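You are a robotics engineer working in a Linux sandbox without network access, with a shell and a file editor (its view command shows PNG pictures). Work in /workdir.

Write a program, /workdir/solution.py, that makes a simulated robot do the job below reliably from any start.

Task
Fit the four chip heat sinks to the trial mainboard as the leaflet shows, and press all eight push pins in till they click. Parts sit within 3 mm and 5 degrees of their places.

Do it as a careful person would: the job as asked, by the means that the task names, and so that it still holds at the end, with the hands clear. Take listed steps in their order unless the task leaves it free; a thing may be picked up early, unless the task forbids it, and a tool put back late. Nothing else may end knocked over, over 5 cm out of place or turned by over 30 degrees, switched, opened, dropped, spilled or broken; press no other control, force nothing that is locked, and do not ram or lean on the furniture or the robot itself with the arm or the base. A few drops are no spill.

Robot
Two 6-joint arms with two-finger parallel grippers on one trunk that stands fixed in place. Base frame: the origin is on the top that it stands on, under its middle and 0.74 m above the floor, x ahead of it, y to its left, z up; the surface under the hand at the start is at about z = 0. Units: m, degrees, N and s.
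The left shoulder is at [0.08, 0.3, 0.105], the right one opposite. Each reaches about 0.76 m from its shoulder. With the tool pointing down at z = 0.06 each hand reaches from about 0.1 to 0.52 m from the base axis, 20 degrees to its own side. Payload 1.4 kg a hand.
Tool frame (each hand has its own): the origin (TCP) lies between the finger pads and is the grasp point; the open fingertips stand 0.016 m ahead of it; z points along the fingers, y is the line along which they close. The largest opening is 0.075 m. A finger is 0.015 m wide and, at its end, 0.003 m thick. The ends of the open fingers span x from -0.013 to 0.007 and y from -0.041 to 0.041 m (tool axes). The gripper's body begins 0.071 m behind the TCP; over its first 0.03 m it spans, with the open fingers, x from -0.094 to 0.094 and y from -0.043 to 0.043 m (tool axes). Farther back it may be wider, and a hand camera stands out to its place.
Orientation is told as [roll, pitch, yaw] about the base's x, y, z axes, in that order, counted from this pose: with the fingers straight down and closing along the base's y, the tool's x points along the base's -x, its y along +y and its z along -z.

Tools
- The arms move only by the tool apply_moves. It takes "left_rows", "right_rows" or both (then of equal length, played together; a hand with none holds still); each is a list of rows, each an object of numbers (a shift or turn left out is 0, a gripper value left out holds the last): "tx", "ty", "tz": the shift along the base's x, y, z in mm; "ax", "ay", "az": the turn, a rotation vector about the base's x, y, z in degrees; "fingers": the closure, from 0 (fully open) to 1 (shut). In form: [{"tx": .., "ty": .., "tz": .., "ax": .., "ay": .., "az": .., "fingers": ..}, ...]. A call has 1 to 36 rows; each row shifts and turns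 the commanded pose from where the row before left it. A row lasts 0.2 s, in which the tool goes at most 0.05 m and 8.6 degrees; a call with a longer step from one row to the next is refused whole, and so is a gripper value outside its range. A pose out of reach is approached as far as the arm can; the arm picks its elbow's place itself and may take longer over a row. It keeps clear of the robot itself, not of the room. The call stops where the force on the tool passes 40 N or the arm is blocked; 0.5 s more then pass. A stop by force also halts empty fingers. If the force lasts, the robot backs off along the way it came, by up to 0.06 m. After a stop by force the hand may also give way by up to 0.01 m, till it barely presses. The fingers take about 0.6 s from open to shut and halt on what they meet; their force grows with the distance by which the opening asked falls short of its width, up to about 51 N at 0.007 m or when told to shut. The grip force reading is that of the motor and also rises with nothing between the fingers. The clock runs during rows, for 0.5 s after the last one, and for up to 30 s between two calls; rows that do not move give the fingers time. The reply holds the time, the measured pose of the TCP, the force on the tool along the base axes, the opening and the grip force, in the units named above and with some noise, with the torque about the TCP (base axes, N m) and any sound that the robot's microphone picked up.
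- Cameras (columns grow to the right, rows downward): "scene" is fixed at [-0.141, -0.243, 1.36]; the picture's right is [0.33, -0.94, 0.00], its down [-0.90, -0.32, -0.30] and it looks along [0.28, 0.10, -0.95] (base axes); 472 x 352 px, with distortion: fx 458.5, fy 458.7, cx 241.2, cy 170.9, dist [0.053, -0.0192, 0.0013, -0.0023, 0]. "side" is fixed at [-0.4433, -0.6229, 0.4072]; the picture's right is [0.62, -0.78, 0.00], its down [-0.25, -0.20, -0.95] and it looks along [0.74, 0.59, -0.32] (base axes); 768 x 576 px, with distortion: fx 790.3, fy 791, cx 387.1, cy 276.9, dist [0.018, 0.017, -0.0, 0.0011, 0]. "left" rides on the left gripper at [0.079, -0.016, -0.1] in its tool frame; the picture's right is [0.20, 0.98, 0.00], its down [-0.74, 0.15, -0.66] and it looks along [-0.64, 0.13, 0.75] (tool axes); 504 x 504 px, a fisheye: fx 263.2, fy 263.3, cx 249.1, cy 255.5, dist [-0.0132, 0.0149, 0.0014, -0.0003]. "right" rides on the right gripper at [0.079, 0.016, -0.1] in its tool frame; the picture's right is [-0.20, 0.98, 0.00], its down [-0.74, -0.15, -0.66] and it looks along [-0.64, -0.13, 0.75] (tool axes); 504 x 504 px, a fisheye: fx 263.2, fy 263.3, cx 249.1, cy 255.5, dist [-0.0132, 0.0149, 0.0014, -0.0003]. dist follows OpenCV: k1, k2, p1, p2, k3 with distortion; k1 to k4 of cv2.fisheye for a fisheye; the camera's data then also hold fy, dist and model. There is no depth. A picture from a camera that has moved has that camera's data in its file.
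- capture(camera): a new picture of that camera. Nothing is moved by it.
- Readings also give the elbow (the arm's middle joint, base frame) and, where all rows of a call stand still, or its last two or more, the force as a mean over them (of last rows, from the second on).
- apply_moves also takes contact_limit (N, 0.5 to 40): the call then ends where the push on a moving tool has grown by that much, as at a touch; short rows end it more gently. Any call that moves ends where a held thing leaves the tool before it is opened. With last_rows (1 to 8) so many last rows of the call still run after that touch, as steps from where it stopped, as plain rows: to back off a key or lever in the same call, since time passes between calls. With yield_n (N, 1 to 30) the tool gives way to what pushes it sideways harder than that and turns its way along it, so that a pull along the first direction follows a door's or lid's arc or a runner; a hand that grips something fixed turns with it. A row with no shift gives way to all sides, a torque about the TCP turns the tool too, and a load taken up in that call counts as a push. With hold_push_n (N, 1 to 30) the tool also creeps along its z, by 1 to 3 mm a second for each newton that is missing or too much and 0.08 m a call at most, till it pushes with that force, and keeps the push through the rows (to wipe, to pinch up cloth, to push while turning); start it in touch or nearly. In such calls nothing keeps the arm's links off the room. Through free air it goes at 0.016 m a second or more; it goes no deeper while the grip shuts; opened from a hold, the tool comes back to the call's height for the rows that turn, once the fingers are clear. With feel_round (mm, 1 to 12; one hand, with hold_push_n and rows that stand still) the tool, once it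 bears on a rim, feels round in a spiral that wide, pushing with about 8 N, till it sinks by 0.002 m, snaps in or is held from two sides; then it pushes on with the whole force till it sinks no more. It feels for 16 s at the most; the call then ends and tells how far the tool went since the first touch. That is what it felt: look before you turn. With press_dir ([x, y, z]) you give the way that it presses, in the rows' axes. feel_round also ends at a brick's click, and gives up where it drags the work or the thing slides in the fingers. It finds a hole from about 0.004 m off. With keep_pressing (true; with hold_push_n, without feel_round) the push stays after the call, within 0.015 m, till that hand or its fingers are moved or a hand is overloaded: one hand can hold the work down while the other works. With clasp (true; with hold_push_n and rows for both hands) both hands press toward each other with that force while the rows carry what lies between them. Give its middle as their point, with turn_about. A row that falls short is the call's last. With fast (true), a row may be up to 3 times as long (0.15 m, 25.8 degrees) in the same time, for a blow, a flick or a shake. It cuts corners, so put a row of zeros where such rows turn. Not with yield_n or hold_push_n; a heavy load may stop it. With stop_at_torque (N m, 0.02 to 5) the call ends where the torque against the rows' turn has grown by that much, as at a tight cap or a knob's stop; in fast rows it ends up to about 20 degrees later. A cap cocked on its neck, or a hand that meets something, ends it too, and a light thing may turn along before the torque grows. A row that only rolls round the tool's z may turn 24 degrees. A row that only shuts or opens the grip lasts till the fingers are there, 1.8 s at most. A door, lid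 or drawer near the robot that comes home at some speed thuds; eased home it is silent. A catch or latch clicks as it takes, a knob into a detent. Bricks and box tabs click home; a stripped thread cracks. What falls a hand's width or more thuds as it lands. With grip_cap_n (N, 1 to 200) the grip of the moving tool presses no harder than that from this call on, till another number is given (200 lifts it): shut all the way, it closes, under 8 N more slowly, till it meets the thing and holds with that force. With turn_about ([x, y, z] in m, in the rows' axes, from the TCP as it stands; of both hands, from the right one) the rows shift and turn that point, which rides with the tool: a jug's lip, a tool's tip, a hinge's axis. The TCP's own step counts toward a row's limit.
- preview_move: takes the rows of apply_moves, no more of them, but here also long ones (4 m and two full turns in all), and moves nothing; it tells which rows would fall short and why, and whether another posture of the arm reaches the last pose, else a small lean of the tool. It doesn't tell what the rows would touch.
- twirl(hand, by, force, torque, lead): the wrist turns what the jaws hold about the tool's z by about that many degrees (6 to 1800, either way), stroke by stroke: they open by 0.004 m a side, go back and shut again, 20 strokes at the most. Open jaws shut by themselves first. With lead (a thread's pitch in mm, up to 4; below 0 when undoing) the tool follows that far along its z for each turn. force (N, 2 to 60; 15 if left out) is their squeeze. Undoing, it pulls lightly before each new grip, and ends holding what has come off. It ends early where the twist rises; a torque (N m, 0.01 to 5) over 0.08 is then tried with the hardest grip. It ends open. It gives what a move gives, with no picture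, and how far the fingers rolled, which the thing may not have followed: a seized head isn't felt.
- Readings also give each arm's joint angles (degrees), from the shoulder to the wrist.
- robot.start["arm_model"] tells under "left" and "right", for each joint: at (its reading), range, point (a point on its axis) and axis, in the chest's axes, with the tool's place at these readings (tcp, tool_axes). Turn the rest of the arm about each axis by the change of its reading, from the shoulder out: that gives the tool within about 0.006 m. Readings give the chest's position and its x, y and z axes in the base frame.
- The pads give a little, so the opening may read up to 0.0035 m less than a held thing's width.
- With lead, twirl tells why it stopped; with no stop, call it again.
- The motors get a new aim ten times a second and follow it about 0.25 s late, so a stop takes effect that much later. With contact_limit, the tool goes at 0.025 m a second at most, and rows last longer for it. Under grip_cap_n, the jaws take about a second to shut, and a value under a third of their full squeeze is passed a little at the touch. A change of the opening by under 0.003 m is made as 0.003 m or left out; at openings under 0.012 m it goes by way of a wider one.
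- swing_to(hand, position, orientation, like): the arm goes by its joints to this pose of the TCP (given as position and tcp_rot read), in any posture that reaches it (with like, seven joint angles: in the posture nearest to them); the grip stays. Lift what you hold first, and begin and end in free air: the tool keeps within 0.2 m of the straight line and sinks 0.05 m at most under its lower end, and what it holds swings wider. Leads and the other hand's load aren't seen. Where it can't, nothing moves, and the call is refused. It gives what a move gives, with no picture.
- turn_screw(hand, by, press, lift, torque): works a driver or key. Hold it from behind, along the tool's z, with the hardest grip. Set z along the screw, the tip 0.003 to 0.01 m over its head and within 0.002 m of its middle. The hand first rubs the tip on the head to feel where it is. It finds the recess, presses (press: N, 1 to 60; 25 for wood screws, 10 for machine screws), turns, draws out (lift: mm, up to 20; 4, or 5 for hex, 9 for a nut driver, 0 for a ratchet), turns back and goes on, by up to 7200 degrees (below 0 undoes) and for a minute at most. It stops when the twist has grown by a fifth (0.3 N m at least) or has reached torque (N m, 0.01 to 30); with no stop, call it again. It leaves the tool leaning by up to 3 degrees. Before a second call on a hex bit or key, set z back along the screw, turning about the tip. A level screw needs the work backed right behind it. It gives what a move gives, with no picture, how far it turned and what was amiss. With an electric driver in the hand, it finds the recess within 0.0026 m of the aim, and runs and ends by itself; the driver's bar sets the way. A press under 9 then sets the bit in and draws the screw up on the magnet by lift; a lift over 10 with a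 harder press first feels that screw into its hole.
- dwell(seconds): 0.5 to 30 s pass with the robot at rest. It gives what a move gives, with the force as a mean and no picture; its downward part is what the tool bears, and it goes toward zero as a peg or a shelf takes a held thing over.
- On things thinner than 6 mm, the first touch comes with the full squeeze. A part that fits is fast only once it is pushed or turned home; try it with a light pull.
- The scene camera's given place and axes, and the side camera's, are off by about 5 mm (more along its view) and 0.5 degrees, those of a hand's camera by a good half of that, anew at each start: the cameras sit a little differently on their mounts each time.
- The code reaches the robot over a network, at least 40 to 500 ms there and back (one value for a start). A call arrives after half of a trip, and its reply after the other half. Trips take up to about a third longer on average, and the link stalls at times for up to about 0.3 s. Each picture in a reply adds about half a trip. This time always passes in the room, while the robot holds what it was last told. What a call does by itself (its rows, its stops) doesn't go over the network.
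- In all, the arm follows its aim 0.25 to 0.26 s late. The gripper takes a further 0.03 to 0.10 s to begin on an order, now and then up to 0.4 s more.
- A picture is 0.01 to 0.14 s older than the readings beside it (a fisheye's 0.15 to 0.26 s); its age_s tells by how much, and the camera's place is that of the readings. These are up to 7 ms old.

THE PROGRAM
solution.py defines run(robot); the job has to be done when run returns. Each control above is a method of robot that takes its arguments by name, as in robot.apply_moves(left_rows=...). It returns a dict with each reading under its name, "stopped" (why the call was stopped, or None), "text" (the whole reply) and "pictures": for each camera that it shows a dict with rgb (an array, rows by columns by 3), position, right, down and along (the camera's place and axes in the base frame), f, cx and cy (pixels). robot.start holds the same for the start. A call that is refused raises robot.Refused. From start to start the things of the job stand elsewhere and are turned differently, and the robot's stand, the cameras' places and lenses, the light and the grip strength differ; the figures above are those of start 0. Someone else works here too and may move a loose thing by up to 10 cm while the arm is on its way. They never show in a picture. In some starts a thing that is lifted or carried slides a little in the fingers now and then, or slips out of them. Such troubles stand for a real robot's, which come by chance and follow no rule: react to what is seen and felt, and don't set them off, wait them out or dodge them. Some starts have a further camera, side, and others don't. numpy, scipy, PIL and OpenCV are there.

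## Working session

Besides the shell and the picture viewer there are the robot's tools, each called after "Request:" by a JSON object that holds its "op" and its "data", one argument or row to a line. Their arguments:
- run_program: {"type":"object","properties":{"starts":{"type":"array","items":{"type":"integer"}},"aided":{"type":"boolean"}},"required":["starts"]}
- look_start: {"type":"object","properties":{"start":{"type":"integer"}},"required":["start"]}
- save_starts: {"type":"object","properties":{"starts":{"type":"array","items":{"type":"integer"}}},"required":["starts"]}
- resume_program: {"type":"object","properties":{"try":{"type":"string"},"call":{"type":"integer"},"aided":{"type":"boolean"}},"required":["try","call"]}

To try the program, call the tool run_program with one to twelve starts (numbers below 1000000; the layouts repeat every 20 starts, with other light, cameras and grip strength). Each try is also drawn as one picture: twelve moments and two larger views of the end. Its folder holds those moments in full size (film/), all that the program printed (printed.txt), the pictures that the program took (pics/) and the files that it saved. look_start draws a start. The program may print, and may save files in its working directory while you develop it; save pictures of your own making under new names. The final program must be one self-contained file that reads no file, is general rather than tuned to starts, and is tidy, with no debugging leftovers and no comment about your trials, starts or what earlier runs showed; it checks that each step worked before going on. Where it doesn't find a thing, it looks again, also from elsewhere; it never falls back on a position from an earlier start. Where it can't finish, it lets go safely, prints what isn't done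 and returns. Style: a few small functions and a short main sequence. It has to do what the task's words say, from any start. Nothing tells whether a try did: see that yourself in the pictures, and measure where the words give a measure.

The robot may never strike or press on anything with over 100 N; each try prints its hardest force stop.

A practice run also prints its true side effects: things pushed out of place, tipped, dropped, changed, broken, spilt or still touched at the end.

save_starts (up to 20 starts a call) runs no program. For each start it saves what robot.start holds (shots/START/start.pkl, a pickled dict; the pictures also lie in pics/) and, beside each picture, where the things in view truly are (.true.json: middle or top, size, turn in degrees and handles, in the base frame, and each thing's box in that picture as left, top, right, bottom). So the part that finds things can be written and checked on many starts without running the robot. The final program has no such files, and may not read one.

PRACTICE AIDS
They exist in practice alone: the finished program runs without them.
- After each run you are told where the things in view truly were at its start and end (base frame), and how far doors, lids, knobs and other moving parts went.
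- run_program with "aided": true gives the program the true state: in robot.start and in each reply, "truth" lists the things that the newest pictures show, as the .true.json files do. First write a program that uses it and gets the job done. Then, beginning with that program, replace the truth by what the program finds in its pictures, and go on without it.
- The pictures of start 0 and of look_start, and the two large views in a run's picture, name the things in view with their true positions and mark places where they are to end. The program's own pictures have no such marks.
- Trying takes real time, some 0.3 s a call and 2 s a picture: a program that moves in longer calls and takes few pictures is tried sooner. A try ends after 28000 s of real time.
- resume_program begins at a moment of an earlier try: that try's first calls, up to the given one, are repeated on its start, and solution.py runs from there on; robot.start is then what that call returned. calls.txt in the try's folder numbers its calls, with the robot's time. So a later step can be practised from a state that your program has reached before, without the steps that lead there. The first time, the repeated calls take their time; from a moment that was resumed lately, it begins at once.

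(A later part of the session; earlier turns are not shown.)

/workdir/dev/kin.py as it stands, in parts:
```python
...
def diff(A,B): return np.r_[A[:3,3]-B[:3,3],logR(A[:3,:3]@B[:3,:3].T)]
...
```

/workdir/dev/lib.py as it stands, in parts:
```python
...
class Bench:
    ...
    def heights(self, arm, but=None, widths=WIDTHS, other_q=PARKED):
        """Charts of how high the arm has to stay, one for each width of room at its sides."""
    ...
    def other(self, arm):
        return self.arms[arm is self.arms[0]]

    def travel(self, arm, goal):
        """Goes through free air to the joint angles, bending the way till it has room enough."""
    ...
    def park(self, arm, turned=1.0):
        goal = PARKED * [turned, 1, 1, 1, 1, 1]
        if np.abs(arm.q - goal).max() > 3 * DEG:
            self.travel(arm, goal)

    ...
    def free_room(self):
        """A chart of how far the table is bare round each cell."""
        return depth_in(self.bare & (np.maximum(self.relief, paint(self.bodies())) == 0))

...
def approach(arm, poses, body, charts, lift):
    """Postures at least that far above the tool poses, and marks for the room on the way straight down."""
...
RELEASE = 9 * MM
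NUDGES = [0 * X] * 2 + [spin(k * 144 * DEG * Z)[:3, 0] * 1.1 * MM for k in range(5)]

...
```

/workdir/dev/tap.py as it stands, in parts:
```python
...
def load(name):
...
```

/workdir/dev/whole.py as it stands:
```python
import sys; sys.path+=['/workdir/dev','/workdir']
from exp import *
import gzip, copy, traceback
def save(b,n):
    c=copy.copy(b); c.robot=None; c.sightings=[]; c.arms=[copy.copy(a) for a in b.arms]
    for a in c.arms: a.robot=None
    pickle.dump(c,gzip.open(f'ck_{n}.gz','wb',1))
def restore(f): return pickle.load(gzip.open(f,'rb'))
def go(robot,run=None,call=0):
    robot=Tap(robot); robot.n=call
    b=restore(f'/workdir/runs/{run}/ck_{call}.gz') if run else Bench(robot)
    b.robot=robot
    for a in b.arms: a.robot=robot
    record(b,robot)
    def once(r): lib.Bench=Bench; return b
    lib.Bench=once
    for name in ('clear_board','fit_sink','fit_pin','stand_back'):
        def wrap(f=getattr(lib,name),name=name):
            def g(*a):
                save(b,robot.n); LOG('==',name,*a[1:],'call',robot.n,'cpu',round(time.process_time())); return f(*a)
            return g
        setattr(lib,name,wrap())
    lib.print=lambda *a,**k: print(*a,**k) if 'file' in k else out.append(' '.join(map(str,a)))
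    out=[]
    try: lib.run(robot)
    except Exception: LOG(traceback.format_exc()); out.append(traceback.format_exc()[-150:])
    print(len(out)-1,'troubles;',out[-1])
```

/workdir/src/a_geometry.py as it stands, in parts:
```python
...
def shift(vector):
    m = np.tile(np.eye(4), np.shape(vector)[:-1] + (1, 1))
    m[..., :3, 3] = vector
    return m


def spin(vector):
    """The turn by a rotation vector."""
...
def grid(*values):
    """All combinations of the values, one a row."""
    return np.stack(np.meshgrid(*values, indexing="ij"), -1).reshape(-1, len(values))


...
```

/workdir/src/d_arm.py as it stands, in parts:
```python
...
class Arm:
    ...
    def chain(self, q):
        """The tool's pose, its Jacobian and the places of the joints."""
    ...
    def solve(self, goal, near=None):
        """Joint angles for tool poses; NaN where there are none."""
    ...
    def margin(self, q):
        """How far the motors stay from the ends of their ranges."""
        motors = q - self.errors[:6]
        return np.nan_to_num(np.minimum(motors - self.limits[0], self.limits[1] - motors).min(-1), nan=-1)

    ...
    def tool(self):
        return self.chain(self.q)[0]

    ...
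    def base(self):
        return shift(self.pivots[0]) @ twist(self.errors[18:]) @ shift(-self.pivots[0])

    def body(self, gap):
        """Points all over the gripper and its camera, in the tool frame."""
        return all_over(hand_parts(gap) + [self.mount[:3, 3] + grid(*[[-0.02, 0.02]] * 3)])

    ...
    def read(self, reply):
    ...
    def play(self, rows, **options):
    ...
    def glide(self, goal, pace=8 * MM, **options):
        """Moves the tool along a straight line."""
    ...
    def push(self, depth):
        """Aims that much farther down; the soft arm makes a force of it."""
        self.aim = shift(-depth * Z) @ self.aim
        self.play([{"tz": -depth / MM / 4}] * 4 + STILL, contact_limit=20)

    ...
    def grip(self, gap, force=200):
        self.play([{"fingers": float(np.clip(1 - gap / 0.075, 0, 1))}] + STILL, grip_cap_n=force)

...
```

```bash
cd /workdir; sed -n '18,$p' runs/036_start0/log.txt | grep -v "^  board\|^  down True\|^  lined True" | cut -c1-110 | sed 's/  */ /g' | head -230
```

```text
pick pin right 355 3.639 [ 265.48 -111.36 15.22]
 spot 0.909 0.627 [ 0.47 -0.6 -0.76 -1.96 0.21 -1.94]
 down [-0.36 -0.53 0.76] [-0.6, -1.1, 1.7]
 held 0.008 [-1.8 0. 11.9]
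set down 3.645 [100. 70. 5.2]
 down [-0.11 -0.91 1.09] [0.9, -4.0, 0.5]
pick pin right 357 0.249 [447.88 -19.69 12.6 ]
 spot 0.969 0.847 [2.5 5.23 1.36 4.64 0.27 0.32]
 down False [-0.36 -0.48 1.34]
 down [1.85 1.38 2.07] [-1.6, -1.0, 0.2]
 held 0.009 [-0.71 0. 14.48]
set down 3.292 [ 100. -105. 5.2]
 down False [ 0.72 -1.88 -0.24]
 down [ 1.36 -1.76 -0.01] [-2.6, -0.2, 1.0]
== fit_sink black call 164 cpu 59
pick black left 57 3.525 [393.97 152.28 0.04]
 spot 0.78 0.798 [ 0.65 -0.87 -0.55 0.02 0.22 -0.03]
 down False [0.47 0.54 0.65]
 down [0.47 0.54 0.65] [0.4, 0.3, 1.2]
 held 0.049 [ 2.08 0. 21.52]
seat [ 3.42 -99. ]
 in hand 0.538 [ 1.21 0.18 -0.69 0.12 -4.22 0.16]
 lined False [-0.27 0.39 7.13]
 lowered [-0.36 0.57 3.01] [4.4, -3.2, 6.2]
 in hand 0.737 [-2.61 -0.02 1.76 -0.02 2.06 0.07]
 lowered [ 0.77 -0.58 2.81] [2.7, -2.0, 5.7]
 in hand 0.5 [-0.16 -0.04 -0.47 -0.01 -1.1 -0.04]
 lowered [-0.19 0.25 4.07] [4.5, -3.6, 5.6]
 in hand 0.711 [0.03 0.05 0.51 0.04 0.92 0.02]
 lowered [-0.27 0.25 -0.37] [3.3, -2.8, 3.3]
 seated 0.74 [-0.03 -0.46 -0.85 0.98 0.02 -0.55]
== fit_sink gold call 231 cpu 60
pick gold right 59 2.991 [199.83 182.62 1.52]
 spot 0.808 0.788 [ 0.96 -0.35 -1.2 -0. 0.01 -0. ]
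 down False [-1.08 -1.75 1.35]
 down [0.16 1.29 1.98] [-0.9, -1.4, -1.1]
 held 0.039 [ 3.62 0. 23.58]
seat [-99. 3.3]
 in hand 0.579 [-0.83 -0.23 0.53 -0.16 -1.62 -0.29]
 lowered [ 1.11 0.87 -0.33] [0.4, 0.3, 4.3]
 seated 0.857 [ 0.18 0.59 0.61 -0.67 -0.07 0.32]
== fit_sink blue call 260 cpu 62
pick blue left 11 2.691 [369.89 256.42 0.18]
 spot 0.905 0.686 [ 0.83 -0.83 0.33 0.03 -0. -0.38]
 down [-0.12 -0.12 -0.22] [0.3, 0.4, 0.5]
 held 0.035 [ 2.03 0. 21.31]
seat [ 2.6 -99. ]
 in hand 0.847 [-0.54 -0.09 -0.47 0.07 -0.4 0.01]
 lowered [ 0.35 -0.65 0.42] [-0.5, 1.4, 3.4]
 seated 0.676 [ 1.15 -0.25 -0.13 1.16 2.57 1.35]
== fit_sink silver call 284 cpu 63
pick silver right 25 3.525 [180.48 15.61 2.08]
 spot 0.781 0.683 [-0.3 0.86 -1.26 -0.02 -0.01 -0.08]
 down [-0.43 0.27 0.12] [-0.8, 0.4, 1.2]
 held 0.033 [ 1.44 0. 20.81]
seat [ 3.7 -99. ]
 in hand 0.625 [ 0.07 0.02 -0.93 -0.13 0. 0.09]
 lowered [0.32 0.47 0.5 ] [0.1, -1.2, 6.0]
 seated 0.81 [0.13 0.79 0.38 0.07 1.63 0.19]
== fit_pin call 308 cpu 64
pick pin left 355 1.804 [226.08 -76.62 5.87]
 spot 1.0 0.873 [-0.78 -0.07 -0.55 -0.49 1.75 -0.69]
 down False [0.37 1.25 0.46]
 down [0.47 0.3 0.28] [0.6, 0.7, 0.6]
 held 0.009 [-2.33 0. 11.53]
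 swing 85.538 0.2 21.299 [-1.99 -2.46 -2.72]
 pin 0.972 24.255 [-1.34 -0.04 10.7 ] [-2.81 0. 9.11]
insert 1.869 [31. 96.] [ 39.53 21.42 90.81 47.58 102.08 29.65]
 press [-0.23 0.13 10.58] [0.3, 0.6, 5.1] 0
 touch -0.871
 press [ 0.32 -0.21 8.93] [-0.2, 0.0, 4.0] 0
 lined False [-0.16 0.18 13.2 ]
 press [-0.15 0.11 8.56] [0.5, 0.8, 5.1] 0
 press [-0.17 0.12 5.76] [-0.6, 0.5, 7.2] 0
 press [-0.34 0.07 3.96] [-1.2, -0.3, 11.5] 0
 press [-0.45 0.21 -0.29] [-1.7, 0.6, 12.6] 1
== fit_pin call 378 cpu 70
pick pin right 355 2.704 [ 263.34 -212.31 6.42]
 spot 0.939 0.881 [ 0.25 0.05 -0.54 -1.58 -0.78 0.28]
 down [ 0.46 -0.02 -0.38] [0.9, -1.3, 1.2]
 held 0.009 [-2. 0. 10.74]
 swing 84.857 1.158 21.067 [-2.31 3.62 -2.74]
 pin 0.944 33.077 [-0. -0.01 10.52] [-2.48 0. 8.35]
insert 2.6 [49. 20.] [ 42.98 16.92 98.14 37.63 108.03 31.36]
 press [-0.27 -0.36 8.85] [-1.3, -0.9, 4.2] 0
 touch -2.01
 lined False [-0.2 0.08 13.3 ]
 press [ 0.51 0.55 12.4 ] [-1.6, -0.9, 4.3] 0
 press [ 0.76 0.13 12.3 ] [-1.8, -0.8, 5.0] 0
 press [ 0.74 0.63 12.67] [-1.8, -1.2, 5.5] 0
 press [-0.11 0.24 12.58] [-1.7, -2.5, 5.6] 0
 press [ 0.56 0.35 12.66] [-2.1, -2.1, 7.2] 0
 press [ 0.76 0.43 12.23] [-2.5, -1.6, 5.6] 0
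 pin 0.996 29.83 [2.43 0.45 7.41] [1.56 0.45 7.17]
insert 2.6 [49. 20.] [ 42.48 21.21 91.41 45.13 109.21 38.91]
 press [ 0.46 0.24 12.2 ] [-2.2, -0.8, 5.8] 0
 touch 1.682
 press [-0.09 0.2 7.95] [-0.4, -1.0, 4.6] 0
 press [-0.17 0.12 5.15] [-1.5, -0.5, 6.4] 0
 press [-0.07 0.2 3.73] [-1.3, 0.9, 10.3] 0
 press [ 0.66 -0.82 2.27] [-1.0, -0.2, 14.1] 0
 press [ 0.81 -0.8 1.42] [-4.2, -1.2, 16.4] 0
 press [ 0.77 -0.8 0.68] [-5.3, -2.1, 18.5] 0
 lined False [-1.33 -0.92 13.53]
 press [-0.33 -0.08 7.55] [-1.1, -0.3, 6.4] 0
 press [-0.4 -0.09 5.28] [-1.6, -0.4, 8.8] 0
 press [-0.05 -0.52 4.32] [-1.0, 0.5, 10.8] 0
 press [ 0.22 -0.87 2.88] [-3.6, 0.0, 14.0] 0
 press [ 0.15 -0.67 2.11] [-4.3, -1.6, 15.8] 0
 press [-0.06 -0.58 0.93] [-5.5, -2.2, 18.6] 0
 press [0.87 0.24 7.54] [-0.4, 0.7, 5.4] 0
 press [0.93 0.06 4.63] [-0.9, -0.2, 7.8] 0
 press [ 1.46 -1.03 3.23] [-0.8, -0.3, 11.5] 0
 press [ 1.57 -1.05 2.28] [-3.3, -1.2, 13.4] 0
 press [ 1.9 -1.15 1.71] [-4.7, -0.7, 15.8] 0
 press [ 2.11 -1.31 0.41] [-6.1, -1.6, 19.4] 0
 lined False [-0.66 -0.47 12.07]
 press [0.48 1.67 7.26] [-0.8, -0.4, 6.0] 0
 press [0.4 1.61 4.76] [-2.1, -0.1, 8.2] 0
 press [0.68 1.05 3.75] [-2.2, -0.7, 11.8] 0
 press [0.99 0.85 2.74] [-4.0, -0.7, 15.4] 0
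 press [1.67 0.38 1.52] [-5.2, -1.1, 17.0] 0
 press [1.68 0.63 0.7 ] [-6.4, -2.3, 19.9] 0
 lined False [ 0.37 0.12 12.76]
 press [ 0.95 -0.34 6.8 ] [-1.1, -1.3, 6.8] 0
 press [ 0.69 -0.61 4.45] [-0.6, -0.6, 9.6] 0
 press [ 1.75 -1.28 3.58] [-2.9, -0.5, 12.8] 0
 press [ 1.76 -1.31 2.45] [-3.6, -0.7, 15.5] 0
 press [ 1.94 -1.51 1.52] [-4.3, -2.1, 17.5] 0
 press [ 1.93 -1.45 0.66] [-6.2, -3.0, 20.2] 0
 lined False [ 0.64 0.49 13.26]
 press [ 0.17 0.13 10.18] [-2.4, -1.1, 7.4] 0
 pin 0.987 37.177 [0.69 0.1 8.91] [ 1.2 0.09 10.05]
insert 2.6 [49. 20.] [ 43.99 14.68 102.78 31.89 110.75 31. ]
 lined False [ 1.04 0.53 13.36]
 press [5.57 3.97 6.61] [-0.3, -1.0, 5.3] 0
 touch -4.766
 lined False [ 0.24 -0.04 12.96]
 press [0.8 1.07 7.57] [-1.4, -0.3, 6.5] 0
 press [ 2.47 -0.4 7.04] [-2.7, -0.7, 10.3] 0
 press [ 2.46 -0.69 5.93] [-4.0, -0.8, 13.4] 0
 press [ 2.76 -0.18 5.16] [-6.1, -2.8, 16.9] 0
 press [5.78 0.77 4.38] [-6.8, -3.5, 16.4] 0
 press [ 1.02 0.97 11.54] [-4.0, -3.4, 7.2] 0
 press [-0.48 -0.44 7.32] [-2.0, -2.0, 7.5] 0
 press [ 0.15 -1.09 6.26] [-3.7, -1.1, 11.7] 0
 press [ 0.18 -1.3 5.12] [-5.0, -0.3, 13.5] 0
 press [ 0.7 -0.99 4.27] [-6.6, -2.5, 16.8] 0
 press [ 2.53 -0.53 3.27] [-10.1, -4.1, 18.9] 0
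 press [5.53 0.21 1.78] [-10.8, -4.9, 20.6] 0
 lined False [ 0.02 -0.23 12.26]
 press [4.59 4.01 8.94] [-3.1, -0.7, 6.7] 0
 lined False [ 2.49 2.48 13.6 ]
 press [2.97 0.88 6.02] [0.0, -0.5, 3.3] 0
 press [3.41 0.37 5.45] [-1.8, -0.9, 9.6] 0
 press [5.51 0.12 3.2 ] [-3.4, -1.9, 9.6] 0
 press [1.35 2.16 7.69] [-3.0, -0.9, 6.7] 0
 press [1.74 2.51 6.55] [-3.3, -1.1, 10.4] 0
 press [3.92 2.76 4.13] [-4.7, -2.1, 11.5] 0
 pin 0.895 88.872 [1.19 0.76 8.89] [2.35 0.61 5.3 ]
TROUBLE the pin does not go in
== stand_back call 656 cpu 81
set down 0.377 [170. -35. 5.2]
 down False [ 1.03 -1.78 4.65]
 down [ 1.03 -1.13 4.28] [-3.7, -3.5, 10.8]
search ['pin'] [ 0.17 -0.04 0.04]
found pin 0.878 [166.14 -37.35 5.72] [ 1. 0. -0.08]
== clear_board call 686 cpu 94
== fit_sink black call 686 cpu 94
== fit_sink gold call 686 cpu 94
== fit_sink blue call 686 cpu 94
== fit_sink silver call 686 cpu 94
== fit_pin call 686 cpu 94
pick pin right 355 2.704 [146.53 -83.5 8.89]
 spot 0.909 0.828 [ 0.9 -0.52 -0.87 -1.83 -1.74 -0.89]
 down [-0.11 -1.69 -0.82] [-1.0, -1.1, 0.9]
 held 0.009 [-3.66 0. 9.88]
 swing 84.484 1.255 20.354 [-1.84 1.41 -0.79]
 pin 0.812 29.916 [-3.04 -0.05 8.3 ] [-4.13 0. 7.5 ]
insert 2.6 [49. 20.] [ 32.51 23.94 87.62 51.82 64.72 -53.27]
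 press [ 0.42 -0.26 9.1 ] [-1.8, -0.4, 3.8] 0
 touch -2.04
 lined False [-0.59 -1.44 14.3 ]
 press [ 0.75 0.04 12.4 ] [-2.0, -2.9, 4.9] 0
 lined False [ 1.32 1.05 14.62]
 press [ 1.02 1.18 12.35] [-2.2, -1.5, 4.3] 0
 press [ 0.5 1.15 12.15] [0.5, -0.3, 6.1] 0
 press [-0.62 -0.74 9.06] [-1.7, -1.2, 5.6] 0
 lined False [-0.26 -0.52 14.09]
 press [ 0.43 0.04 12.48] [-0.8, -1.4, 7.3] 0
 lined False [ 0.38 -0.21 13.15]
 press [ 0.72 -0.52 9.01] [-0.6, -1.3, 4.9] 0
 pin 0.996 30.868 [-0.76 0.43 5.5 ] [-1.37 0.42 4.98]
insert 2.6 [49. 20.] [ 42.19 18.88 95.91 39.67 106.55 31.2 ]
 lined False [ 0.08 0.15 13.63]
 press [ 1.14 0.01 11.94] [-2.5, -2.1, 5.6] 0
 touch 1.498
 lined False [ 0.55 0.1 13.44]
 press [ 0.49 -0.56 7.54] [-0.2, -0.3, 5.4] 0
 press [ 0.35 -0.62 4.82] [-1.6, -0.5, 7.6] 0
 press [ 0.97 -1.31 3.81] [-1.6, 0.0, 10.0] 0
 press [ 2.43 -1.03 2.56] [-3.4, -1.4, 12.9] 0
 press [ 5.39 -0.2 1.5 ] [-4.9, -2.2, 14.8] 0
 lined False [ 0.3 0.23 13.53]
 press [-0.01 0.19 8.81] [-0.1, 0.2, 6.3] 0
 press [ 1.2 -0.4 8.68] [-1.5, -0.9, 6.3] 0
 press [3.15 0.36 7.71] [-0.6, -0.3, 8.6] 0
 press [7.36 1.67 5.27] [-0.7, -1.5, 8.3] 0
 lined False [ 0.61 0.21 13.56]
 press [-0.44 -0.17 1.22] [0.3, 0.0, 1.5] 0
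 press [-0.32 -0.08 0.3 ] [-0.4, -0.2, 7.9] 0
 press [ 0.72 0.27 -1.47] [-1.8, -0.9, 9.4] 0
 press [ 2.76 1.22 -3.84] [-2.6, -0.1, 10.4] 0
 press [ 5.35 2.13 -6.66] [-1.9, -2.8, 10.2] 0
 press [2.1 1.84 0.94] [0.2, 0.1, 1.4] 0
 press [ 2.27 1.57 -4.42] [0.6, 0.0, 4.9] 0
 press [ 2.56 1.58 -5.39] [-0.3, -0.6, 7.6] 0
 press [ 3.38 2.01 -5.75] [-2.2, -0.2, 10.9] 0
 press [ 4.36 1.85 -6.4 ] [-2.4, -1.7, 13.4] 0
 press [ 0.68 0.01 -0.34] [-0.4, 0.4, 1.3] 0
 press [ 1.57 0.74 -4.98] [1.2, 0.4, 2.6] 0
 press [ 2.9 1.4 -6.01] [0.2, 0.5, 6.6] 0
 press [ 3.75 0.95 -6.72] [-0.7, 1.0, 10.6] 0
 press [ 4.78 1.33 -7.29] [-2.5, -0.6, 13.8] 0
 pin 0.948 92.508 [-4.15 0.21 8.26] [-2. 0.08 7.99]
 swing 92.508 -0.827 21.595 [-4.18 3.2 -2.33]
 pin 0.96 28.316 [-2.73 0.19 7.51] [-4.7 0.21 5.54]
insert 2.6 [49. 20.] [ 41.8 20.19 93.21 43.24 105.07 31.45]
 lined False [ 0.28 -0.21 13.06]
 press [-1.1 0.07 7.97] [-0.9, 0.4, 6.1] 0
```

```bash
cd /workdir && cat > dev/cl.py <<'E'
"""compact log: python dev/cl.py run [from call] [to call]"""
import sys,re
a=int(sys.argv[2]) if len(sys.argv)>2 else 0; z=int(sys.argv[3]) if len(sys.argv)>3 else 1e9
on=a==0; out=''
num=lambda l:[float(x) for x in re.findall(r'-?\d+\.?\d*(?:e-?\d+)?',l)]
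last=''
for l in open(f'/workdir/runs/{sys.argv[1]}/log.txt'):
    w=l.split()
    if not w: continue
    n=num(l); k=w[0]
    if k=='==':
        c=int(w[w.index('call')+1]); on=a<=c<z
        if on and (w[1]!='fit_sink'): out+=f'\n[{w[1]} {c}]'
        continue
    if not on or k in('board','fingers') or (k=='down' and w[1] in('True','False')): 
        if on and k=='board' and n[0]<0.45: out+=f' board!{n[0]:.2f}'
        continue
    if k=='found': out+=f' F{w[1]}:{n[0]:.2f}' 
    elif k=='pick': out+=f'\n pick {w[1]} {w[2][0]} #{n[0]:.0f} m{n[1]:.1f} @{n[2]:.0f},{n[3]:.0f},{n[4]:.0f}'
    elif k=='spot': out+=f' s{n[0]:.2f}/{n[1]:.2f}'+(f' moved{n[2]:.0f},{n[3]:.0f}' if max(map(abs,n[2:4]))>3 else '')
    elif k=='down': out+=f' d{n[0]:.1f},{n[1]:.1f},{n[2]:.1f}' if max(map(abs,n[:3]))>1.5 else ''
    elif k=='held': out+=f' h{n[0]*1000:.0f}:{n[1]:.1f},{n[3]:.1f}'
    elif k=='set': out+=f' SET m{n[0]:.1f} @{n[1]:.0f},{n[2]:.0f}'
    elif k=='seat': out+=f' seat m{max(n):.1f}'
    elif k=='in': out+=f' ih{n[0]:.2f}({n[1]:.1f},{n[3]:.1f},{n[5]:.0f}°)'
    elif k=='lined': out+=' |' if w[1]=='True' or max(map(abs,n[:2]))<0.8 else f' |({n[0]:.1f},{n[1]:.1f})'
    elif k=='lowered': out+=f'L{n[2]:.1f}'
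    elif k=='seated': out+=f' ok{n[0]:.2f}({n[1]:.1f},{n[2]:.1f},{n[3]:.1f},{max(map(abs,n[4:])):.0f}°)'
    elif k=='swing': out+=f' sw{n[0]:.0f}'
    elif k=='pin': out+=f' P{n[0]:.2f}:{n[1]:.0f}°({n[2]:.1f},{n[4]:.1f})'
    elif k=='insert': out+=f'\n  ins m{n[0]:.1f} @{n[1]:.0f},{n[2]:.0f} e{n[5]:.0f}'
    elif k=='press': out+=f'{" " if last=="press" else ""}{n[2]:.1f}'+(f'/{n[5]:.0f}N' if n[5]>11 else '')+(f'~{(n[3]**2+n[4]**2)**.5:.0f}' if (n[3]**2+n[4]**2)**.5>4 else '')+('*' if n[6] else '')
    elif k=='touch': out+=f' t{n[0]:.1f}'
    else: out+='\n'+' '.join(w)[:130]
    last=k
print(out)
E
python dev/cl.py 036_start0 686 | cut -c1-700; python dev/cl.py 036_start7 | cut -c1-700 | head -30; grep -n "passed its limit" runs/036_start0/tap.txt | cut -c1-200
```

```text
[clear_board 686]
[fit_pin 686]
 pick pin r #355 m2.7 @147,-84,9 s0.91/0.83 d-0.1,-1.7,-0.8 h9:-3.7,9.9 sw84 P0.81:30°(-3.0,8.3)
  ins m2.6 @49,20 e88 |9.1 t-2.0 |(-0.6,-1.4)12.4 |(1.3,1.1)12.3 |12.2 |9.1 |12.5 |9.0 P1.00:31°(-0.8,5.5)
  ins m2.6 @49,20 e96 |11.9 t1.5 |7.5 4.8 3.8 2.6/13N 1.5/15N~5 |8.8 |8.7 7.7 5.3 |1.2 0.3 -1.5 -3.8 -6.7 |0.9 -4.4 -5.4 -5.8 -6.4/13N |-0.3 -5.0 -6.0 -6.7 -7.3/14N P0.95:93°(-4.2,8.3) sw93 P0.96:28°(-2.7,7.5)
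  ins m2.6 @49,20 e93 |8.0 5.3 3.7/12N 2.6/14N 1.7/17N~5 0.6/18N~7 t-7.7 |8.2 7.3 5.9/12N 5.2/15N~5 3.6/18N~5 |10.2 |(-1.9,-1.9)9.0 |(1.4,1.1)10.6 |(1.9,0.5)10.2 |(-1.1,-0.7)9.7
TROUBLE the pin does not go in
[stand_back 1029] SET m3.3 @170,105
search ['pin'] [0.17 0.1 0.04] Fpin:0.87
[clear_board 1056]
[fit_pin 1056]
 pick pin r #355 m2.7 @173,-428,7 s1.00/0.79 h9:-2.4,10.5 sw85 P0.90:17°(-1.8,6.5)
  ins m1.6 @49,20 e78 |6.8 4.0 1.9/11N -2.4*
[fit_pin 1109]
 pick pin r #355 m2.7 @100,69,6 s0.91/0.39 h9:-3.2,10.7 sw86 P0.96:28°(-1.7,8.9)
  ins m2.6 @-44,95 e84 |(-0.8,-3.0)8.1 5.5 3.4/12N -0.4/12N*
[fit_pin 1162]
 pick pin l #355 m2.7 @101,-107,5 s1.00/0.38 h9:-2.3,12.1 sw86 P0.98:23°(-1.6,10.8)
  ins m2.6 @-40,33 e85 |6.5 5.2 4.2 2.8/12N -0.5/14N*
[fit_pin 1213]
 pick pin r #355 m2.7 @166,-37,6 s0.97/0.74 d-0.4,-3.0,0.1 h9:-2.2,11.6 sw85 P0.96:23°(-0.3,10.3)
  ins m2.9 @38,-93 e99 |7.3 3.8 2.9/12N -1.9/14N*
[fit_pin 1269]
 pick pin l #355 m2.7 @170,106,7 s0.94/0.76 h9:-2.7,11.5 sw85 P0.98:29°(-1.9,10.2)
  ins m3.4 @46,-27 e58 |11.3 t0.2 |10.8 |8.8 |6.3 5.2 3.9 2.8 2.3/12N -1.7/12N*
[fit_pin 1357]
 pick pin r #397 m2.5 @307,-415,6 s1.00/0.80 d2.8,-1.6,0.5 h9:1.5,11.4 sw98 P0.97:31°(3.0,9.7)
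  ins m3.7 @-40,-12 e114 |8.4 5.4 4.0/12N -0.6/14N~6*
[fit_pin 1412]
 pick pin r #397 m2.1 @483,-196,5 s1.00/0.83 h8:-1.9,12.1 sw99 P0.93:27°(0.7,11.3)
  ins m3.7 @-40,-96 e124 |6.8 4.8 0.1/12N~5*
[stand_back 1464]

rms 0.681 10
rms 0.741 20 Fpin:0.86 Fpin:0.85 Fpin:0.83 Fpin:0.82 Fpin:0.82 Fpin:0.81 Fpin:0.78 Fpin:0.67 Fblack:0.64 Fgold:0.72 Fblue:0.38 Fsilver:0.57
[clear_board 108]
 pick pin r #149 m2.2 @330,-48,5 s0.55/0.66 moved-2,3 h8:-1.8,14.1 SET m3.6 @100,70
 pick black l #25 m3.5 @372,300,-0 s0.76/0.67 h49:-0.8,21.4 seat m3.3 ih0.79(1.3,-0.3,-1°) |L-0.8 ok0.60(1.5,-0.5,0.1,2°)
 pick gold l #57 m3.2 @273,455,0 s0.90/0.84 h39:1.3,21.4 seat m3.3 ih0.80(-0.5,-0.3,-1°) |L-0.5 ok0.80(0.3,-0.5,0.5,1°)
 pick blue l #49 m2.8 @169,265,-3 s0.68/0.75 h35:-3.0,22.1 SET m2.9 @135,-0 d0.0,-0.3,3.4
 pick blue l #41 m2.9 @135,-0,3 s0.86/0.62 h35:0.9,20.9 seat m2.6 ih0.61(-0.3,3.1,6°) |L1.7 ih0.83(0.1,0.1,-9°) |L0.9 ok0.74(0.6,0.2,-0.0,4°)
 pick blue l #43 m2.7 @268,168,13 s0.80/0.78 h35:1.9,20.9 seat m2.6 ih0.81(0.1,-1.2,-3°) |L1.0 ok0.70(0.8,-0.2,0.0,1°)
 pick silver l #23 m3.7 @291,322,1 s0.00/0.02 moved3,6
TROUBLE the silver part is no longer where it was
[stand_back 280]
search ['silver'] [0.29 0.32 0. ] Fsilver:0.42
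[clear_board 290]
 pick silver l #23 m3.7 @344,326,2 s0.84/0.56 h33:1.9,19.7 seat m3.3 ih0.68(-1.0,-1.9,1°) |L0.7 ok0.85(-0.1,-0.0,1.3,1°)
[fit_pin 315]
 pick pin l #355 m2.7 @180,159,6 s0.97/0.88 h8:-1.8,10.7 sw85 P0.93:27°(-0.4,11.0)
  ins m2.6 @31,96 e125 |7.1 4.9 3.8/15N~5 2.2/17N~7 t-7.8 |8.6 |8.6 6.4/11N |10.5 |10.1 |(1.0,-0.5)9.1 |8.5 3.6 P0.96:85°(0.7,9.2) sw85 P0.97:31°(1.7,7.4)
  ins m2.6 @31,96 e105 board!0.31 |8.8 board!0.28 t-2.5 board!0.33 |(0.3,-1.1)14.2 board!0.31 |8.8 board!0.33 |14.0 board!0.32 |7.4 6.3/14N 5.5/16N 4.4/19N 3.5/24N~4 1.5/26N~5 board!0.30 |(0.5,-1.9)9.4 board!0.34 |(1.1,-0.4)9.8 P0.93:31°(5.2,3.2)
  ins m3.3 @31,96 e106 board!0.31 |7.9 6.4/11N 5.2/16N 4.1/20N~4 2.9/22N 1.1/26N~4 board!0.24 t-8.2 board!0.31 |(1.2,-0.6)13.2 board!0.29 |(0.9,0.3)13.3 board!0.31 |(1.4,-0.1)13.2/12N board!0.31 |13.0 board!0.29 |7.5 6.4/12N 4.7/17N -6.0/12N board!0.25 |-3.2 -6.4 -7.3 -8.2/13N -9.2/18N -9.8/23N
TROUBLE the pin does not go in
[stand_back 648]
TROUBLE there is no place to lay the pin part down
[stand_back 651]
TROUBLE there is no place to lay the pin part down
[stand_back 654]
TROUBLE there is no place to lay the pin part down
[stand_back 657]
TROUBLE there is no place to lay the pin part down
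673:673 apply_moves {'right_rows': 2, 'grip_cap_n': 200} stopped in row 2 (right hand): the force on the tool passed its limit at 40 N (the readings are from after the stop); the commanded pose is now
```

```bash
cd /workdir && ls runs/036_start0/ck_* | tr '\n' ' '; cat > solution.py <<'E'
import sys; sys.path.insert(0,'/workdir/dev')
from whole import *
def run(robot):
    robot=Tap(robot); b=restore('/workdir/runs/036_start0/ck_308.gz'); b.robot=robot
    for a in b.arms: a.robot=robot
    D=[]
    for a in b.arms:
        b.park(b.other(a)); a.grip(0)
        room=b.free_room(); sp=grid(np.arange(.1,.3,.02),a.side*np.arange(0.05,.2,.02),[0]); p=sp[at(room,sp).argmax()]
        for yaw,t in ((0,30),(-60,25),(-100,-20),(20,-15)):
            g=shift(p)@spin(a.side*yaw*DEG*Z)@spin(-t*DEG*Y+10*DEG*X*np.sign(t))@DOWN@shift(-TIP*Z)
            q=a.solve(shift(0.05*Z)@g)
            if a.margin(q)<5*DEG: continue
            b.travel(a,q); a.glide(shift(0.003*Z)@g)
            for k in range(6):
                a.push(6*MM); a.play(STILL*5); r=a.reply
                j=a.chain(a.q)[1]; W=np.r_[r[a.hand+'_force'],r[a.hand+'_ft_torque']]
                D.append(np.r_[a.solve(a.base@a.aim,a.motors)-a.motors,-j.T@W,a.tool[2,3],W])
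            a.glide(shift(0.05*Z)@g)
    np.save('D.npy',D)
E
```

```text
runs/036_start0/ck_1029.gz runs/036_start0/ck_1056.gz runs/036_start0/ck_1109.gz runs/036_start0/ck_114.gz runs/036_start0/ck_1162.gz runs/036_start0/ck_1213.gz runs/036_start0/ck_1269.gz runs/036_start0/ck_1357.gz runs/036_start0/ck_1412.gz runs/036_start0/ck_1464.gz runs/036_start0/ck_164.gz runs/036_start0/ck_231.gz runs/036_start0/ck_260.gz runs/036_start0/ck_284.gz runs/036_start0/ck_308.gz runs/036_start0/ck_378.gz runs/036_start0/ck_656.gz runs/036_start0/ck_686.gz 
```

Request:
{"op": "resume_program", "data": {
  "try": "036_start0",
  "call": 308
}}

```text
start 0: the program crashed; ended at 675 s after 18 calls; force stops 1, the hardest at 42 N; side effects: none; picture: runs/037_start0/film.png
truly, at the start (base frame, m): chip heat sink middle [0.396, 0.153, 0.013], turned 8.0 degrees; chip heat sink middle [0.203, 0.183, 0.009], turned -162.0 degrees; chip heat sink middle [0.372, 0.257, 0.012], turned -73.0 degrees; chip heat sink middle [0.184, 0.016, 0.008], turned 129.0 degrees; push pin middle [0.3, -0.411, 0.004], turned 80.0 degrees; push pin middle [0.268, -0.121, 0.011], turned -170.0 degrees; push pin middle [0.173, -0.417, 0.004], turned 114.0 degrees; push pin middle [0.219, -0.079, 0.004], turned -164.0 degrees; push pin middle [0.452, -0.029, 0.011], turned -84.0 degrees; push pin middle [0.479, -0.202, 0.004], turned -40.0 degrees; push pin middle [0.272, -0.221, 0.004], turned -63.0 degrees; push pin middle [0.157, -0.091, 0.004], turned -47.0 degrees; carton middle [0.48, 0.475, 0.045], turned 0.0 degrees; carton middle [0.48, -0.555, 0.045], turned 0.0 degrees; trial mainboard leaflet middle [0.607, 0.068, 0.133], turned -95.0 degrees; carton middle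 [0.48, 0.705, 0.045], turned 0.0 degrees
truly, at the end (base frame, m): chip heat sink middle [0.4, 0.008, 0.026], turned -90.0 degrees; chip heat sink middle [0.402, -0.11, 0.022], turned -90.0 degrees; chip heat sink middle [0.318, 0.014, 0.025], turned -90.0 degrees; chip heat sink middle [0.32, -0.104, 0.021], turned 90.0 degrees; push pin middle [0.3, -0.411, 0.004], turned 80.0 degrees; push pin middle [0.104, 0.058, 0.004], turned -174.0 degrees; push pin middle [0.173, -0.417, 0.004], turned 114.0 degrees; push pin middle [0.219, -0.079, 0.004], turned -164.0 degrees; push pin middle [0.117, -0.101, 0.004], turned -61.0 degrees; push pin middle [0.479, -0.202, 0.004], turned -40.0 degrees; push pin middle [0.157, -0.091, 0.004], turned -47.0 degrees; carton middle [0.48, -0.555, 0.045], turned 0.0 degrees; carton middle [0.48, 0.475, 0.045], turned 0.0 degrees; trial mainboard leaflet middle [0.607, 0.068, 0.133], turned -95.0 degrees
Traceback (most recent call last):
  File "solution.py", line 14, in run
    b.travel(a,q); a.glide(shift(0.003*Z)@g)
    ~~~~~~~~^^^^^
  File "/workdir/dev/lib.py", line 727, in travel
    raise Trouble(f"the {arm.hand} arm was stopped on its way")
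lib.Trouble: the left arm was stopped on its way
```

```bash
cd /workdir && python -c "
import numpy as np; np.set_printoptions(precision=2,suppress=True,linewidth=150)
D=np.load('runs/037_start0/D.npy'); print(D.shape)
for k in range(6):
    x,y=D[:,k],D[:,6+k]; A=np.c_[x,x*0+1]; c=np.linalg.lstsq(A,y,rcond=None)[0]; print(k,c,(A@c-y).std(),y.min(),y.max())
print(D[5::6,13:])
"
```

```text
Traceback (most recent call last):
  File "<string>", line 3, in <module>
    D=np.load('runs/037_start0/D.npy'); print(D.shape)
FileNotFoundError: [Errno 2] No such file or directory: 'runs/037_start0/D.npy'
```

```bash
cd /workdir && cut -c1-220 runs/037_start0/tap.txt | tail -6; python -c "
import cv2,glob,numpy as np
f=sorted(glob.glob('runs/037_start0/film/*.png')); cv2.imwrite('tmp/a.png',np.hstack([cv2.imread(x) for x in f[-3:]]))"
```

```text
13 apply_moves {'left_rows': 5, 'contact_limit': 20} stopped in row 3 (left hand): the force on the tool passed its limit at 42 N (the readings are from after the stop); the commanded pose is now the measured one [0.1908
14 apply_moves {'left_rows': 5} None [0.1909, 0.1956, 0.0152] [-1.1, -0.2, 4.4] 0.0 0.0 ['stops so far: 1, the hardest at 42 N']
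15 apply_moves {'left_rows': 5, 'contact_limit': 20} None [0.1908, 0.1954, 0.0149] [-2.5, 0.8, 12.3] 0.0 0.0 ['stops so far: 1, the hardest at 42 N']
16 apply_moves {'left_rows': 5} None [0.1908, 0.1954, 0.0149] [-2.7, 1.5, 11.5] 0.0 0.0 ['stops so far: 1, the hardest at 42 N']
17 apply_moves {'left_rows': 8} None [0.1928, 0.1864, 0.0589] [-0.6, -0.3, -1.9] 0.0 0.0 ['stops so far: 1, the hardest at 42 N']
18 apply_moves {'left_rows': 15} None [0.1853, 0.1921, 0.0555] [0.8, -2.5, 1.3] 0.0 0.1 ["left hand out of reach, approached as far as the arm can: row 8 (row 8: the arm would meet the robot's body; short by 0.001 m and 
```

View /workdir/tmp/a.png

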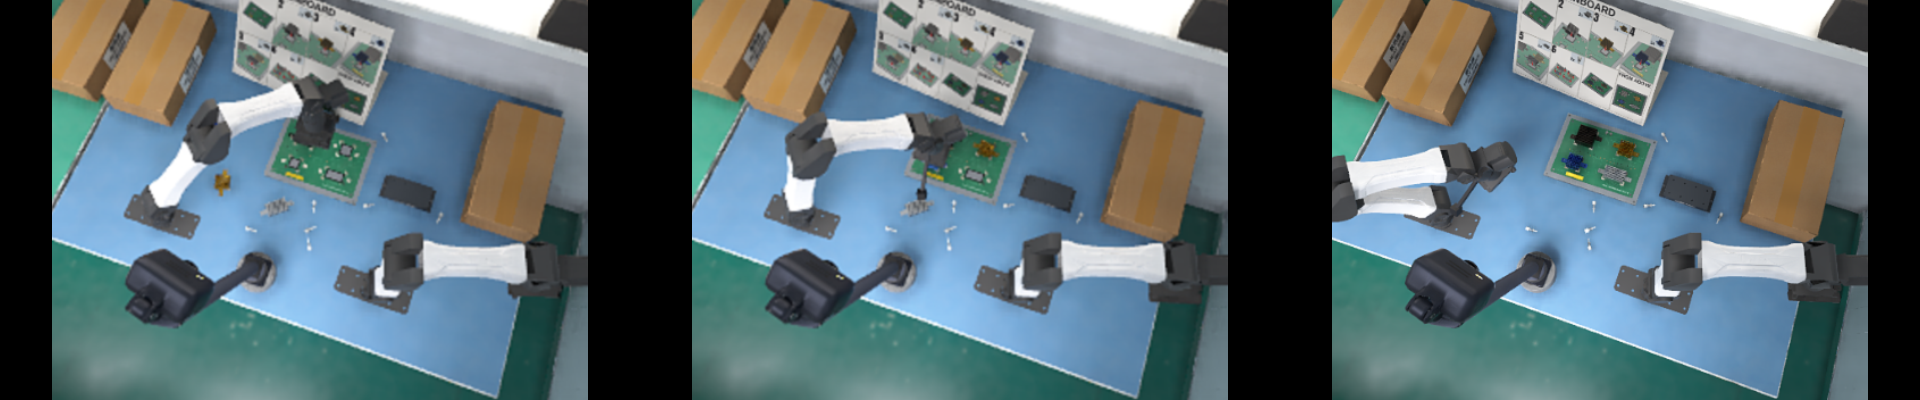

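```bash
cd /workdir && python - <<'E'
s=open('solution.py').read()
s=s.replace("p=sp[at(room,sp).argmax()]","p=sp[at(room,sp).argmax()]; p=np.array([0.19,0.01,0])")
s=s.replace("((0,30),(-60,25),(-100,-20),(20,-15))","((0,25),(-60,25),(-100,-20),(-20,-15),(-130,20))")
s=s.replace("if a.margin(q)<5*DEG: continue","if a.margin(q)<5*DEG or approach(a,g[None],a.body(0),b.heights(a),0.05)[1][0]<0: continue")
s=s.replace("a.push(6*MM)","a.push(5*MM)").replace("range(6)","range(5)")
open('solution.py','w').write(s)
E
```

```text
(no output)
```

Request:
{"op": "resume_program", "data": {
  "try": "036_start0",
  "call": 308
}}

```text
start 0: the program ran to its end; ended at 644 s after 3 calls; force stops 0; side effects: none; picture: runs/038_start0/film.png
truly, at the start (base frame, m): chip heat sink middle [0.396, 0.153, 0.013], turned 8.0 degrees; chip heat sink middle [0.203, 0.183, 0.009], turned -162.0 degrees; chip heat sink middle [0.372, 0.257, 0.012], turned -73.0 degrees; chip heat sink middle [0.184, 0.016, 0.008], turned 129.0 degrees; push pin middle [0.3, -0.411, 0.004], turned 80.0 degrees; push pin middle [0.268, -0.121, 0.011], turned -170.0 degrees; push pin middle [0.173, -0.417, 0.004], turned 114.0 degrees; push pin middle [0.219, -0.079, 0.004], turned -164.0 degrees; push pin middle [0.452, -0.029, 0.011], turned -84.0 degrees; push pin middle [0.479, -0.202, 0.004], turned -40.0 degrees; push pin middle [0.272, -0.221, 0.004], turned -63.0 degrees; push pin middle [0.157, -0.091, 0.004], turned -47.0 degrees; carton middle [0.48, 0.475, 0.045], turned 0.0 degrees; carton middle [0.48, -0.555, 0.045], turned 0.0 degrees; trial mainboard leaflet middle [0.607, 0.068, 0.133], turned -95.0 degrees; carton middle [0.48, 0.705, 0.045], turned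 0.0 degrees
truly, at the end (base frame, m): chip heat sink middle [0.4, 0.008, 0.026], turned -90.0 degrees; chip heat sink middle [0.402, -0.11, 0.022], turned -90.0 degrees; chip heat sink middle [0.318, 0.014, 0.025], turned -90.0 degrees; chip heat sink middle [0.32, -0.104, 0.021], turned 90.0 degrees; push pin middle [0.3, -0.411, 0.004], turned 80.0 degrees; push pin middle [0.104, 0.058, 0.004], turned -174.0 degrees; push pin middle [0.173, -0.417, 0.004], turned 114.0 degrees; push pin middle [0.219, -0.079, 0.004], turned -164.0 degrees; push pin middle [0.117, -0.101, 0.004], turned -61.0 degrees; push pin middle [0.479, -0.202, 0.004], turned -40.0 degrees; push pin middle [0.272, -0.221, 0.004], turned -63.0 degrees; push pin middle [0.157, -0.091, 0.004], turned -47.0 degrees; carton middle [0.48, -0.555, 0.045], turned 0.0 degrees; carton middle [0.48, 0.475, 0.045], turned 0.0 degrees; carton middle [0.48, 0.705, 0.045], turned 0.0 degrees; fin pack middle [0.285, 0.925, 0.01], turned -90.0 degrees
```

```bash
cd /workdir && python -c "
import numpy as np; np.set_printoptions(precision=2,suppress=True,linewidth=150)
D=np.load('runs/038_start0/D.npy'); print(D.shape)
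for k in range(6):
    x,y=D[:,k],D[:,6+k]; A=np.c_[x,x*0+1]; c=np.linalg.lstsq(A,y,rcond=None)[0]; print(k,c,(A@c-y).std(),y.min(),y.max())
print(D[4::5,13:]); print(np.diff(D[:,12].reshape(-1,5))*1000/np.diff(D[:,15].reshape(-1,5)))
"
```

```text
(0,)Traceback (most recent call last):
  File "<string>", line 5, in <module>
    x,y=D[:,k],D[:,6+k]; A=np.c_[x,x*0+1]; c=np.linalg.lstsq(A,y,rcond=None)[0]; print(k,c,(A@c-y).std(),y.min(),y.max())
        ~^^^^^
IndexError: too many indices for array: array is 1-dimensional, but 2 were indexed
```

```bash
cd /workdir && sed -i 's/approach(a,g\[None\]/approach(a,(shift(0.006*Z)@g)[None]/; s/a.glide(shift(0.003\*Z)@g)/a.glide(shift(0.004*Z)@g)/' solution.py && python - <<'E'
import sys; sys.path.insert(0,'/workdir/dev')
from whole import *
b=restore('/workdir/runs/036_start0/ck_308.gz'); p=np.array([0.19,0.01,0])
for a in b.arms:
  for yaw,t in ((0,25),(-60,25),(-100,-20),(-20,-15),(-130,20)):
    g=shift(p)@spin(a.side*yaw*DEG*Z)@spin(-t*DEG*Y+10*DEG*X*np.sign(t))@DOWN@shift(-TIP*Z)
    print(approach(a,(shift(0.006*Z)@g)[None],a.body(0),b.heights(a),0.05)[1][0].round(1),end=' ')
E
```

```text
-99.0 3.7 -99.0 3.3 3.7 -99.0 3.7 3.7 3.3 3.7 
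```

Request:
{"op": "resume_program", "data": {
  "try": "036_start0",
  "call": 308
}}

```text
start 0: the program ran to its end; ended at 817 s after 83 calls; force stops 0; side effects: none; picture: runs/039_start0/film.png
truly, at the start (base frame, m): chip heat sink middle [0.396, 0.153, 0.013], turned 8.0 degrees; chip heat sink middle [0.203, 0.183, 0.009], turned -162.0 degrees; chip heat sink middle [0.372, 0.257, 0.012], turned -73.0 degrees; chip heat sink middle [0.184, 0.016, 0.008], turned 129.0 degrees; push pin middle [0.3, -0.411, 0.004], turned 80.0 degrees; push pin middle [0.268, -0.121, 0.011], turned -170.0 degrees; push pin middle [0.173, -0.417, 0.004], turned 114.0 degrees; push pin middle [0.219, -0.079, 0.004], turned -164.0 degrees; push pin middle [0.452, -0.029, 0.011], turned -84.0 degrees; push pin middle [0.479, -0.202, 0.004], turned -40.0 degrees; push pin middle [0.272, -0.221, 0.004], turned -63.0 degrees; push pin middle [0.157, -0.091, 0.004], turned -47.0 degrees; carton middle [0.48, 0.475, 0.045], turned 0.0 degrees; carton middle [0.48, -0.555, 0.045], turned 0.0 degrees; trial mainboard leaflet middle [0.607, 0.068, 0.133], turned -95.0 degrees; carton middle [0.48, 0.705, 0.045], turned 0.0 degrees
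truly, at the end (base frame, m): chip heat sink middle [0.4, 0.008, 0.026], turned -90.0 degrees; chip heat sink middle [0.402, -0.11, 0.022], turned -90.0 degrees; chip heat sink middle [0.318, 0.014, 0.025], turned -90.0 degrees; chip heat sink middle [0.32, -0.104, 0.021], turned 90.0 degrees; push pin middle [0.3, -0.411, 0.004], turned 80.0 degrees; push pin middle [0.104, 0.058, 0.004], turned -174.0 degrees; push pin middle [0.173, -0.417, 0.004], turned 114.0 degrees; push pin middle [0.219, -0.079, 0.004], turned -164.0 degrees; push pin middle [0.117, -0.101, 0.004], turned -61.0 degrees; push pin middle [0.479, -0.202, 0.004], turned -40.0 degrees; push pin middle [0.272, -0.221, 0.004], turned -63.0 degrees; push pin middle [0.157, -0.091, 0.004], turned -47.0 degrees; carton middle [0.48, 0.475, 0.045], turned 0.0 degrees; carton middle [0.48, 0.705, 0.045], turned 0.0 degrees; trial mainboard leaflet middle [0.607, 0.068, 0.133], turned -95.0 degrees; fin pack middle [0.285, 0.925, 0.01], turned -90.0 degrees
```

```bash
cd /workdir && python -c "
import numpy as np; np.set_printoptions(precision=2,suppress=True,linewidth=150)
D=np.load('runs/039_start0/D.npy'); print(D.shape)
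for k in range(6):
    x,y=D[:,k],D[:,6+k]; A=np.c_[x,x*0+1]; c=np.linalg.lstsq(A,y,rcond=None)[0]; print(k,c,(A@c-y).std(),y.min(),y.max())
print(D[4::5,13:]); print(np.diff(D[:,12].reshape(-1,5))*1000/np.diff(D[:,15].reshape(-1,5)))
"
```

```text
(30, 19)
0 [68.03  0.16] 0.39752835799337966 -0.830964926130603 1.2936959019164813
1 [84.43 -0.03] 0.34963583653099073 0.541132636700304 5.800228972170918
2 [79.47 -0.14] 0.38997282982472725 -0.01699444711223449 3.8565272747377253
3 [4.13 0.03] 0.15074647640042624 -0.6529370406357418 0.08763589251026285
4 [14.45 -0.01] 0.13911631652808396 -0.51081573270423 0.23013682351801396
5 [8.27 0.01] 0.05895709510577941 -0.11237572374094917 0.1464874204148878
[[-4.3   5.   21.8   0.2   0.06  0.07]
 [ 3.8   1.1  13.3   0.09 -0.14 -0.01]
 [-2.5   6.1  22.4   0.22 -0.07  0.02]
 [-1.1  -7.   20.6  -0.45  0.   -0.08]
 [-0.6   5.4  11.5  -0.1   0.04 -0.01]
 [ 2.4   0.9  14.9  -0.21 -0.06  0.03]]
[[-0.08 -0.13 -0.08 -0.15]
 [-0.16 -0.23 -0.11 -0.05]
 [-0.09 -0.02 -0.14  0.  ]
 [-0.18 -0.11 -0.2  -0.1 ]
 [-0.32 -0.2  -1.46 -0.18]
 [-0.1  -0.03 -0.07 -0.19]]
```

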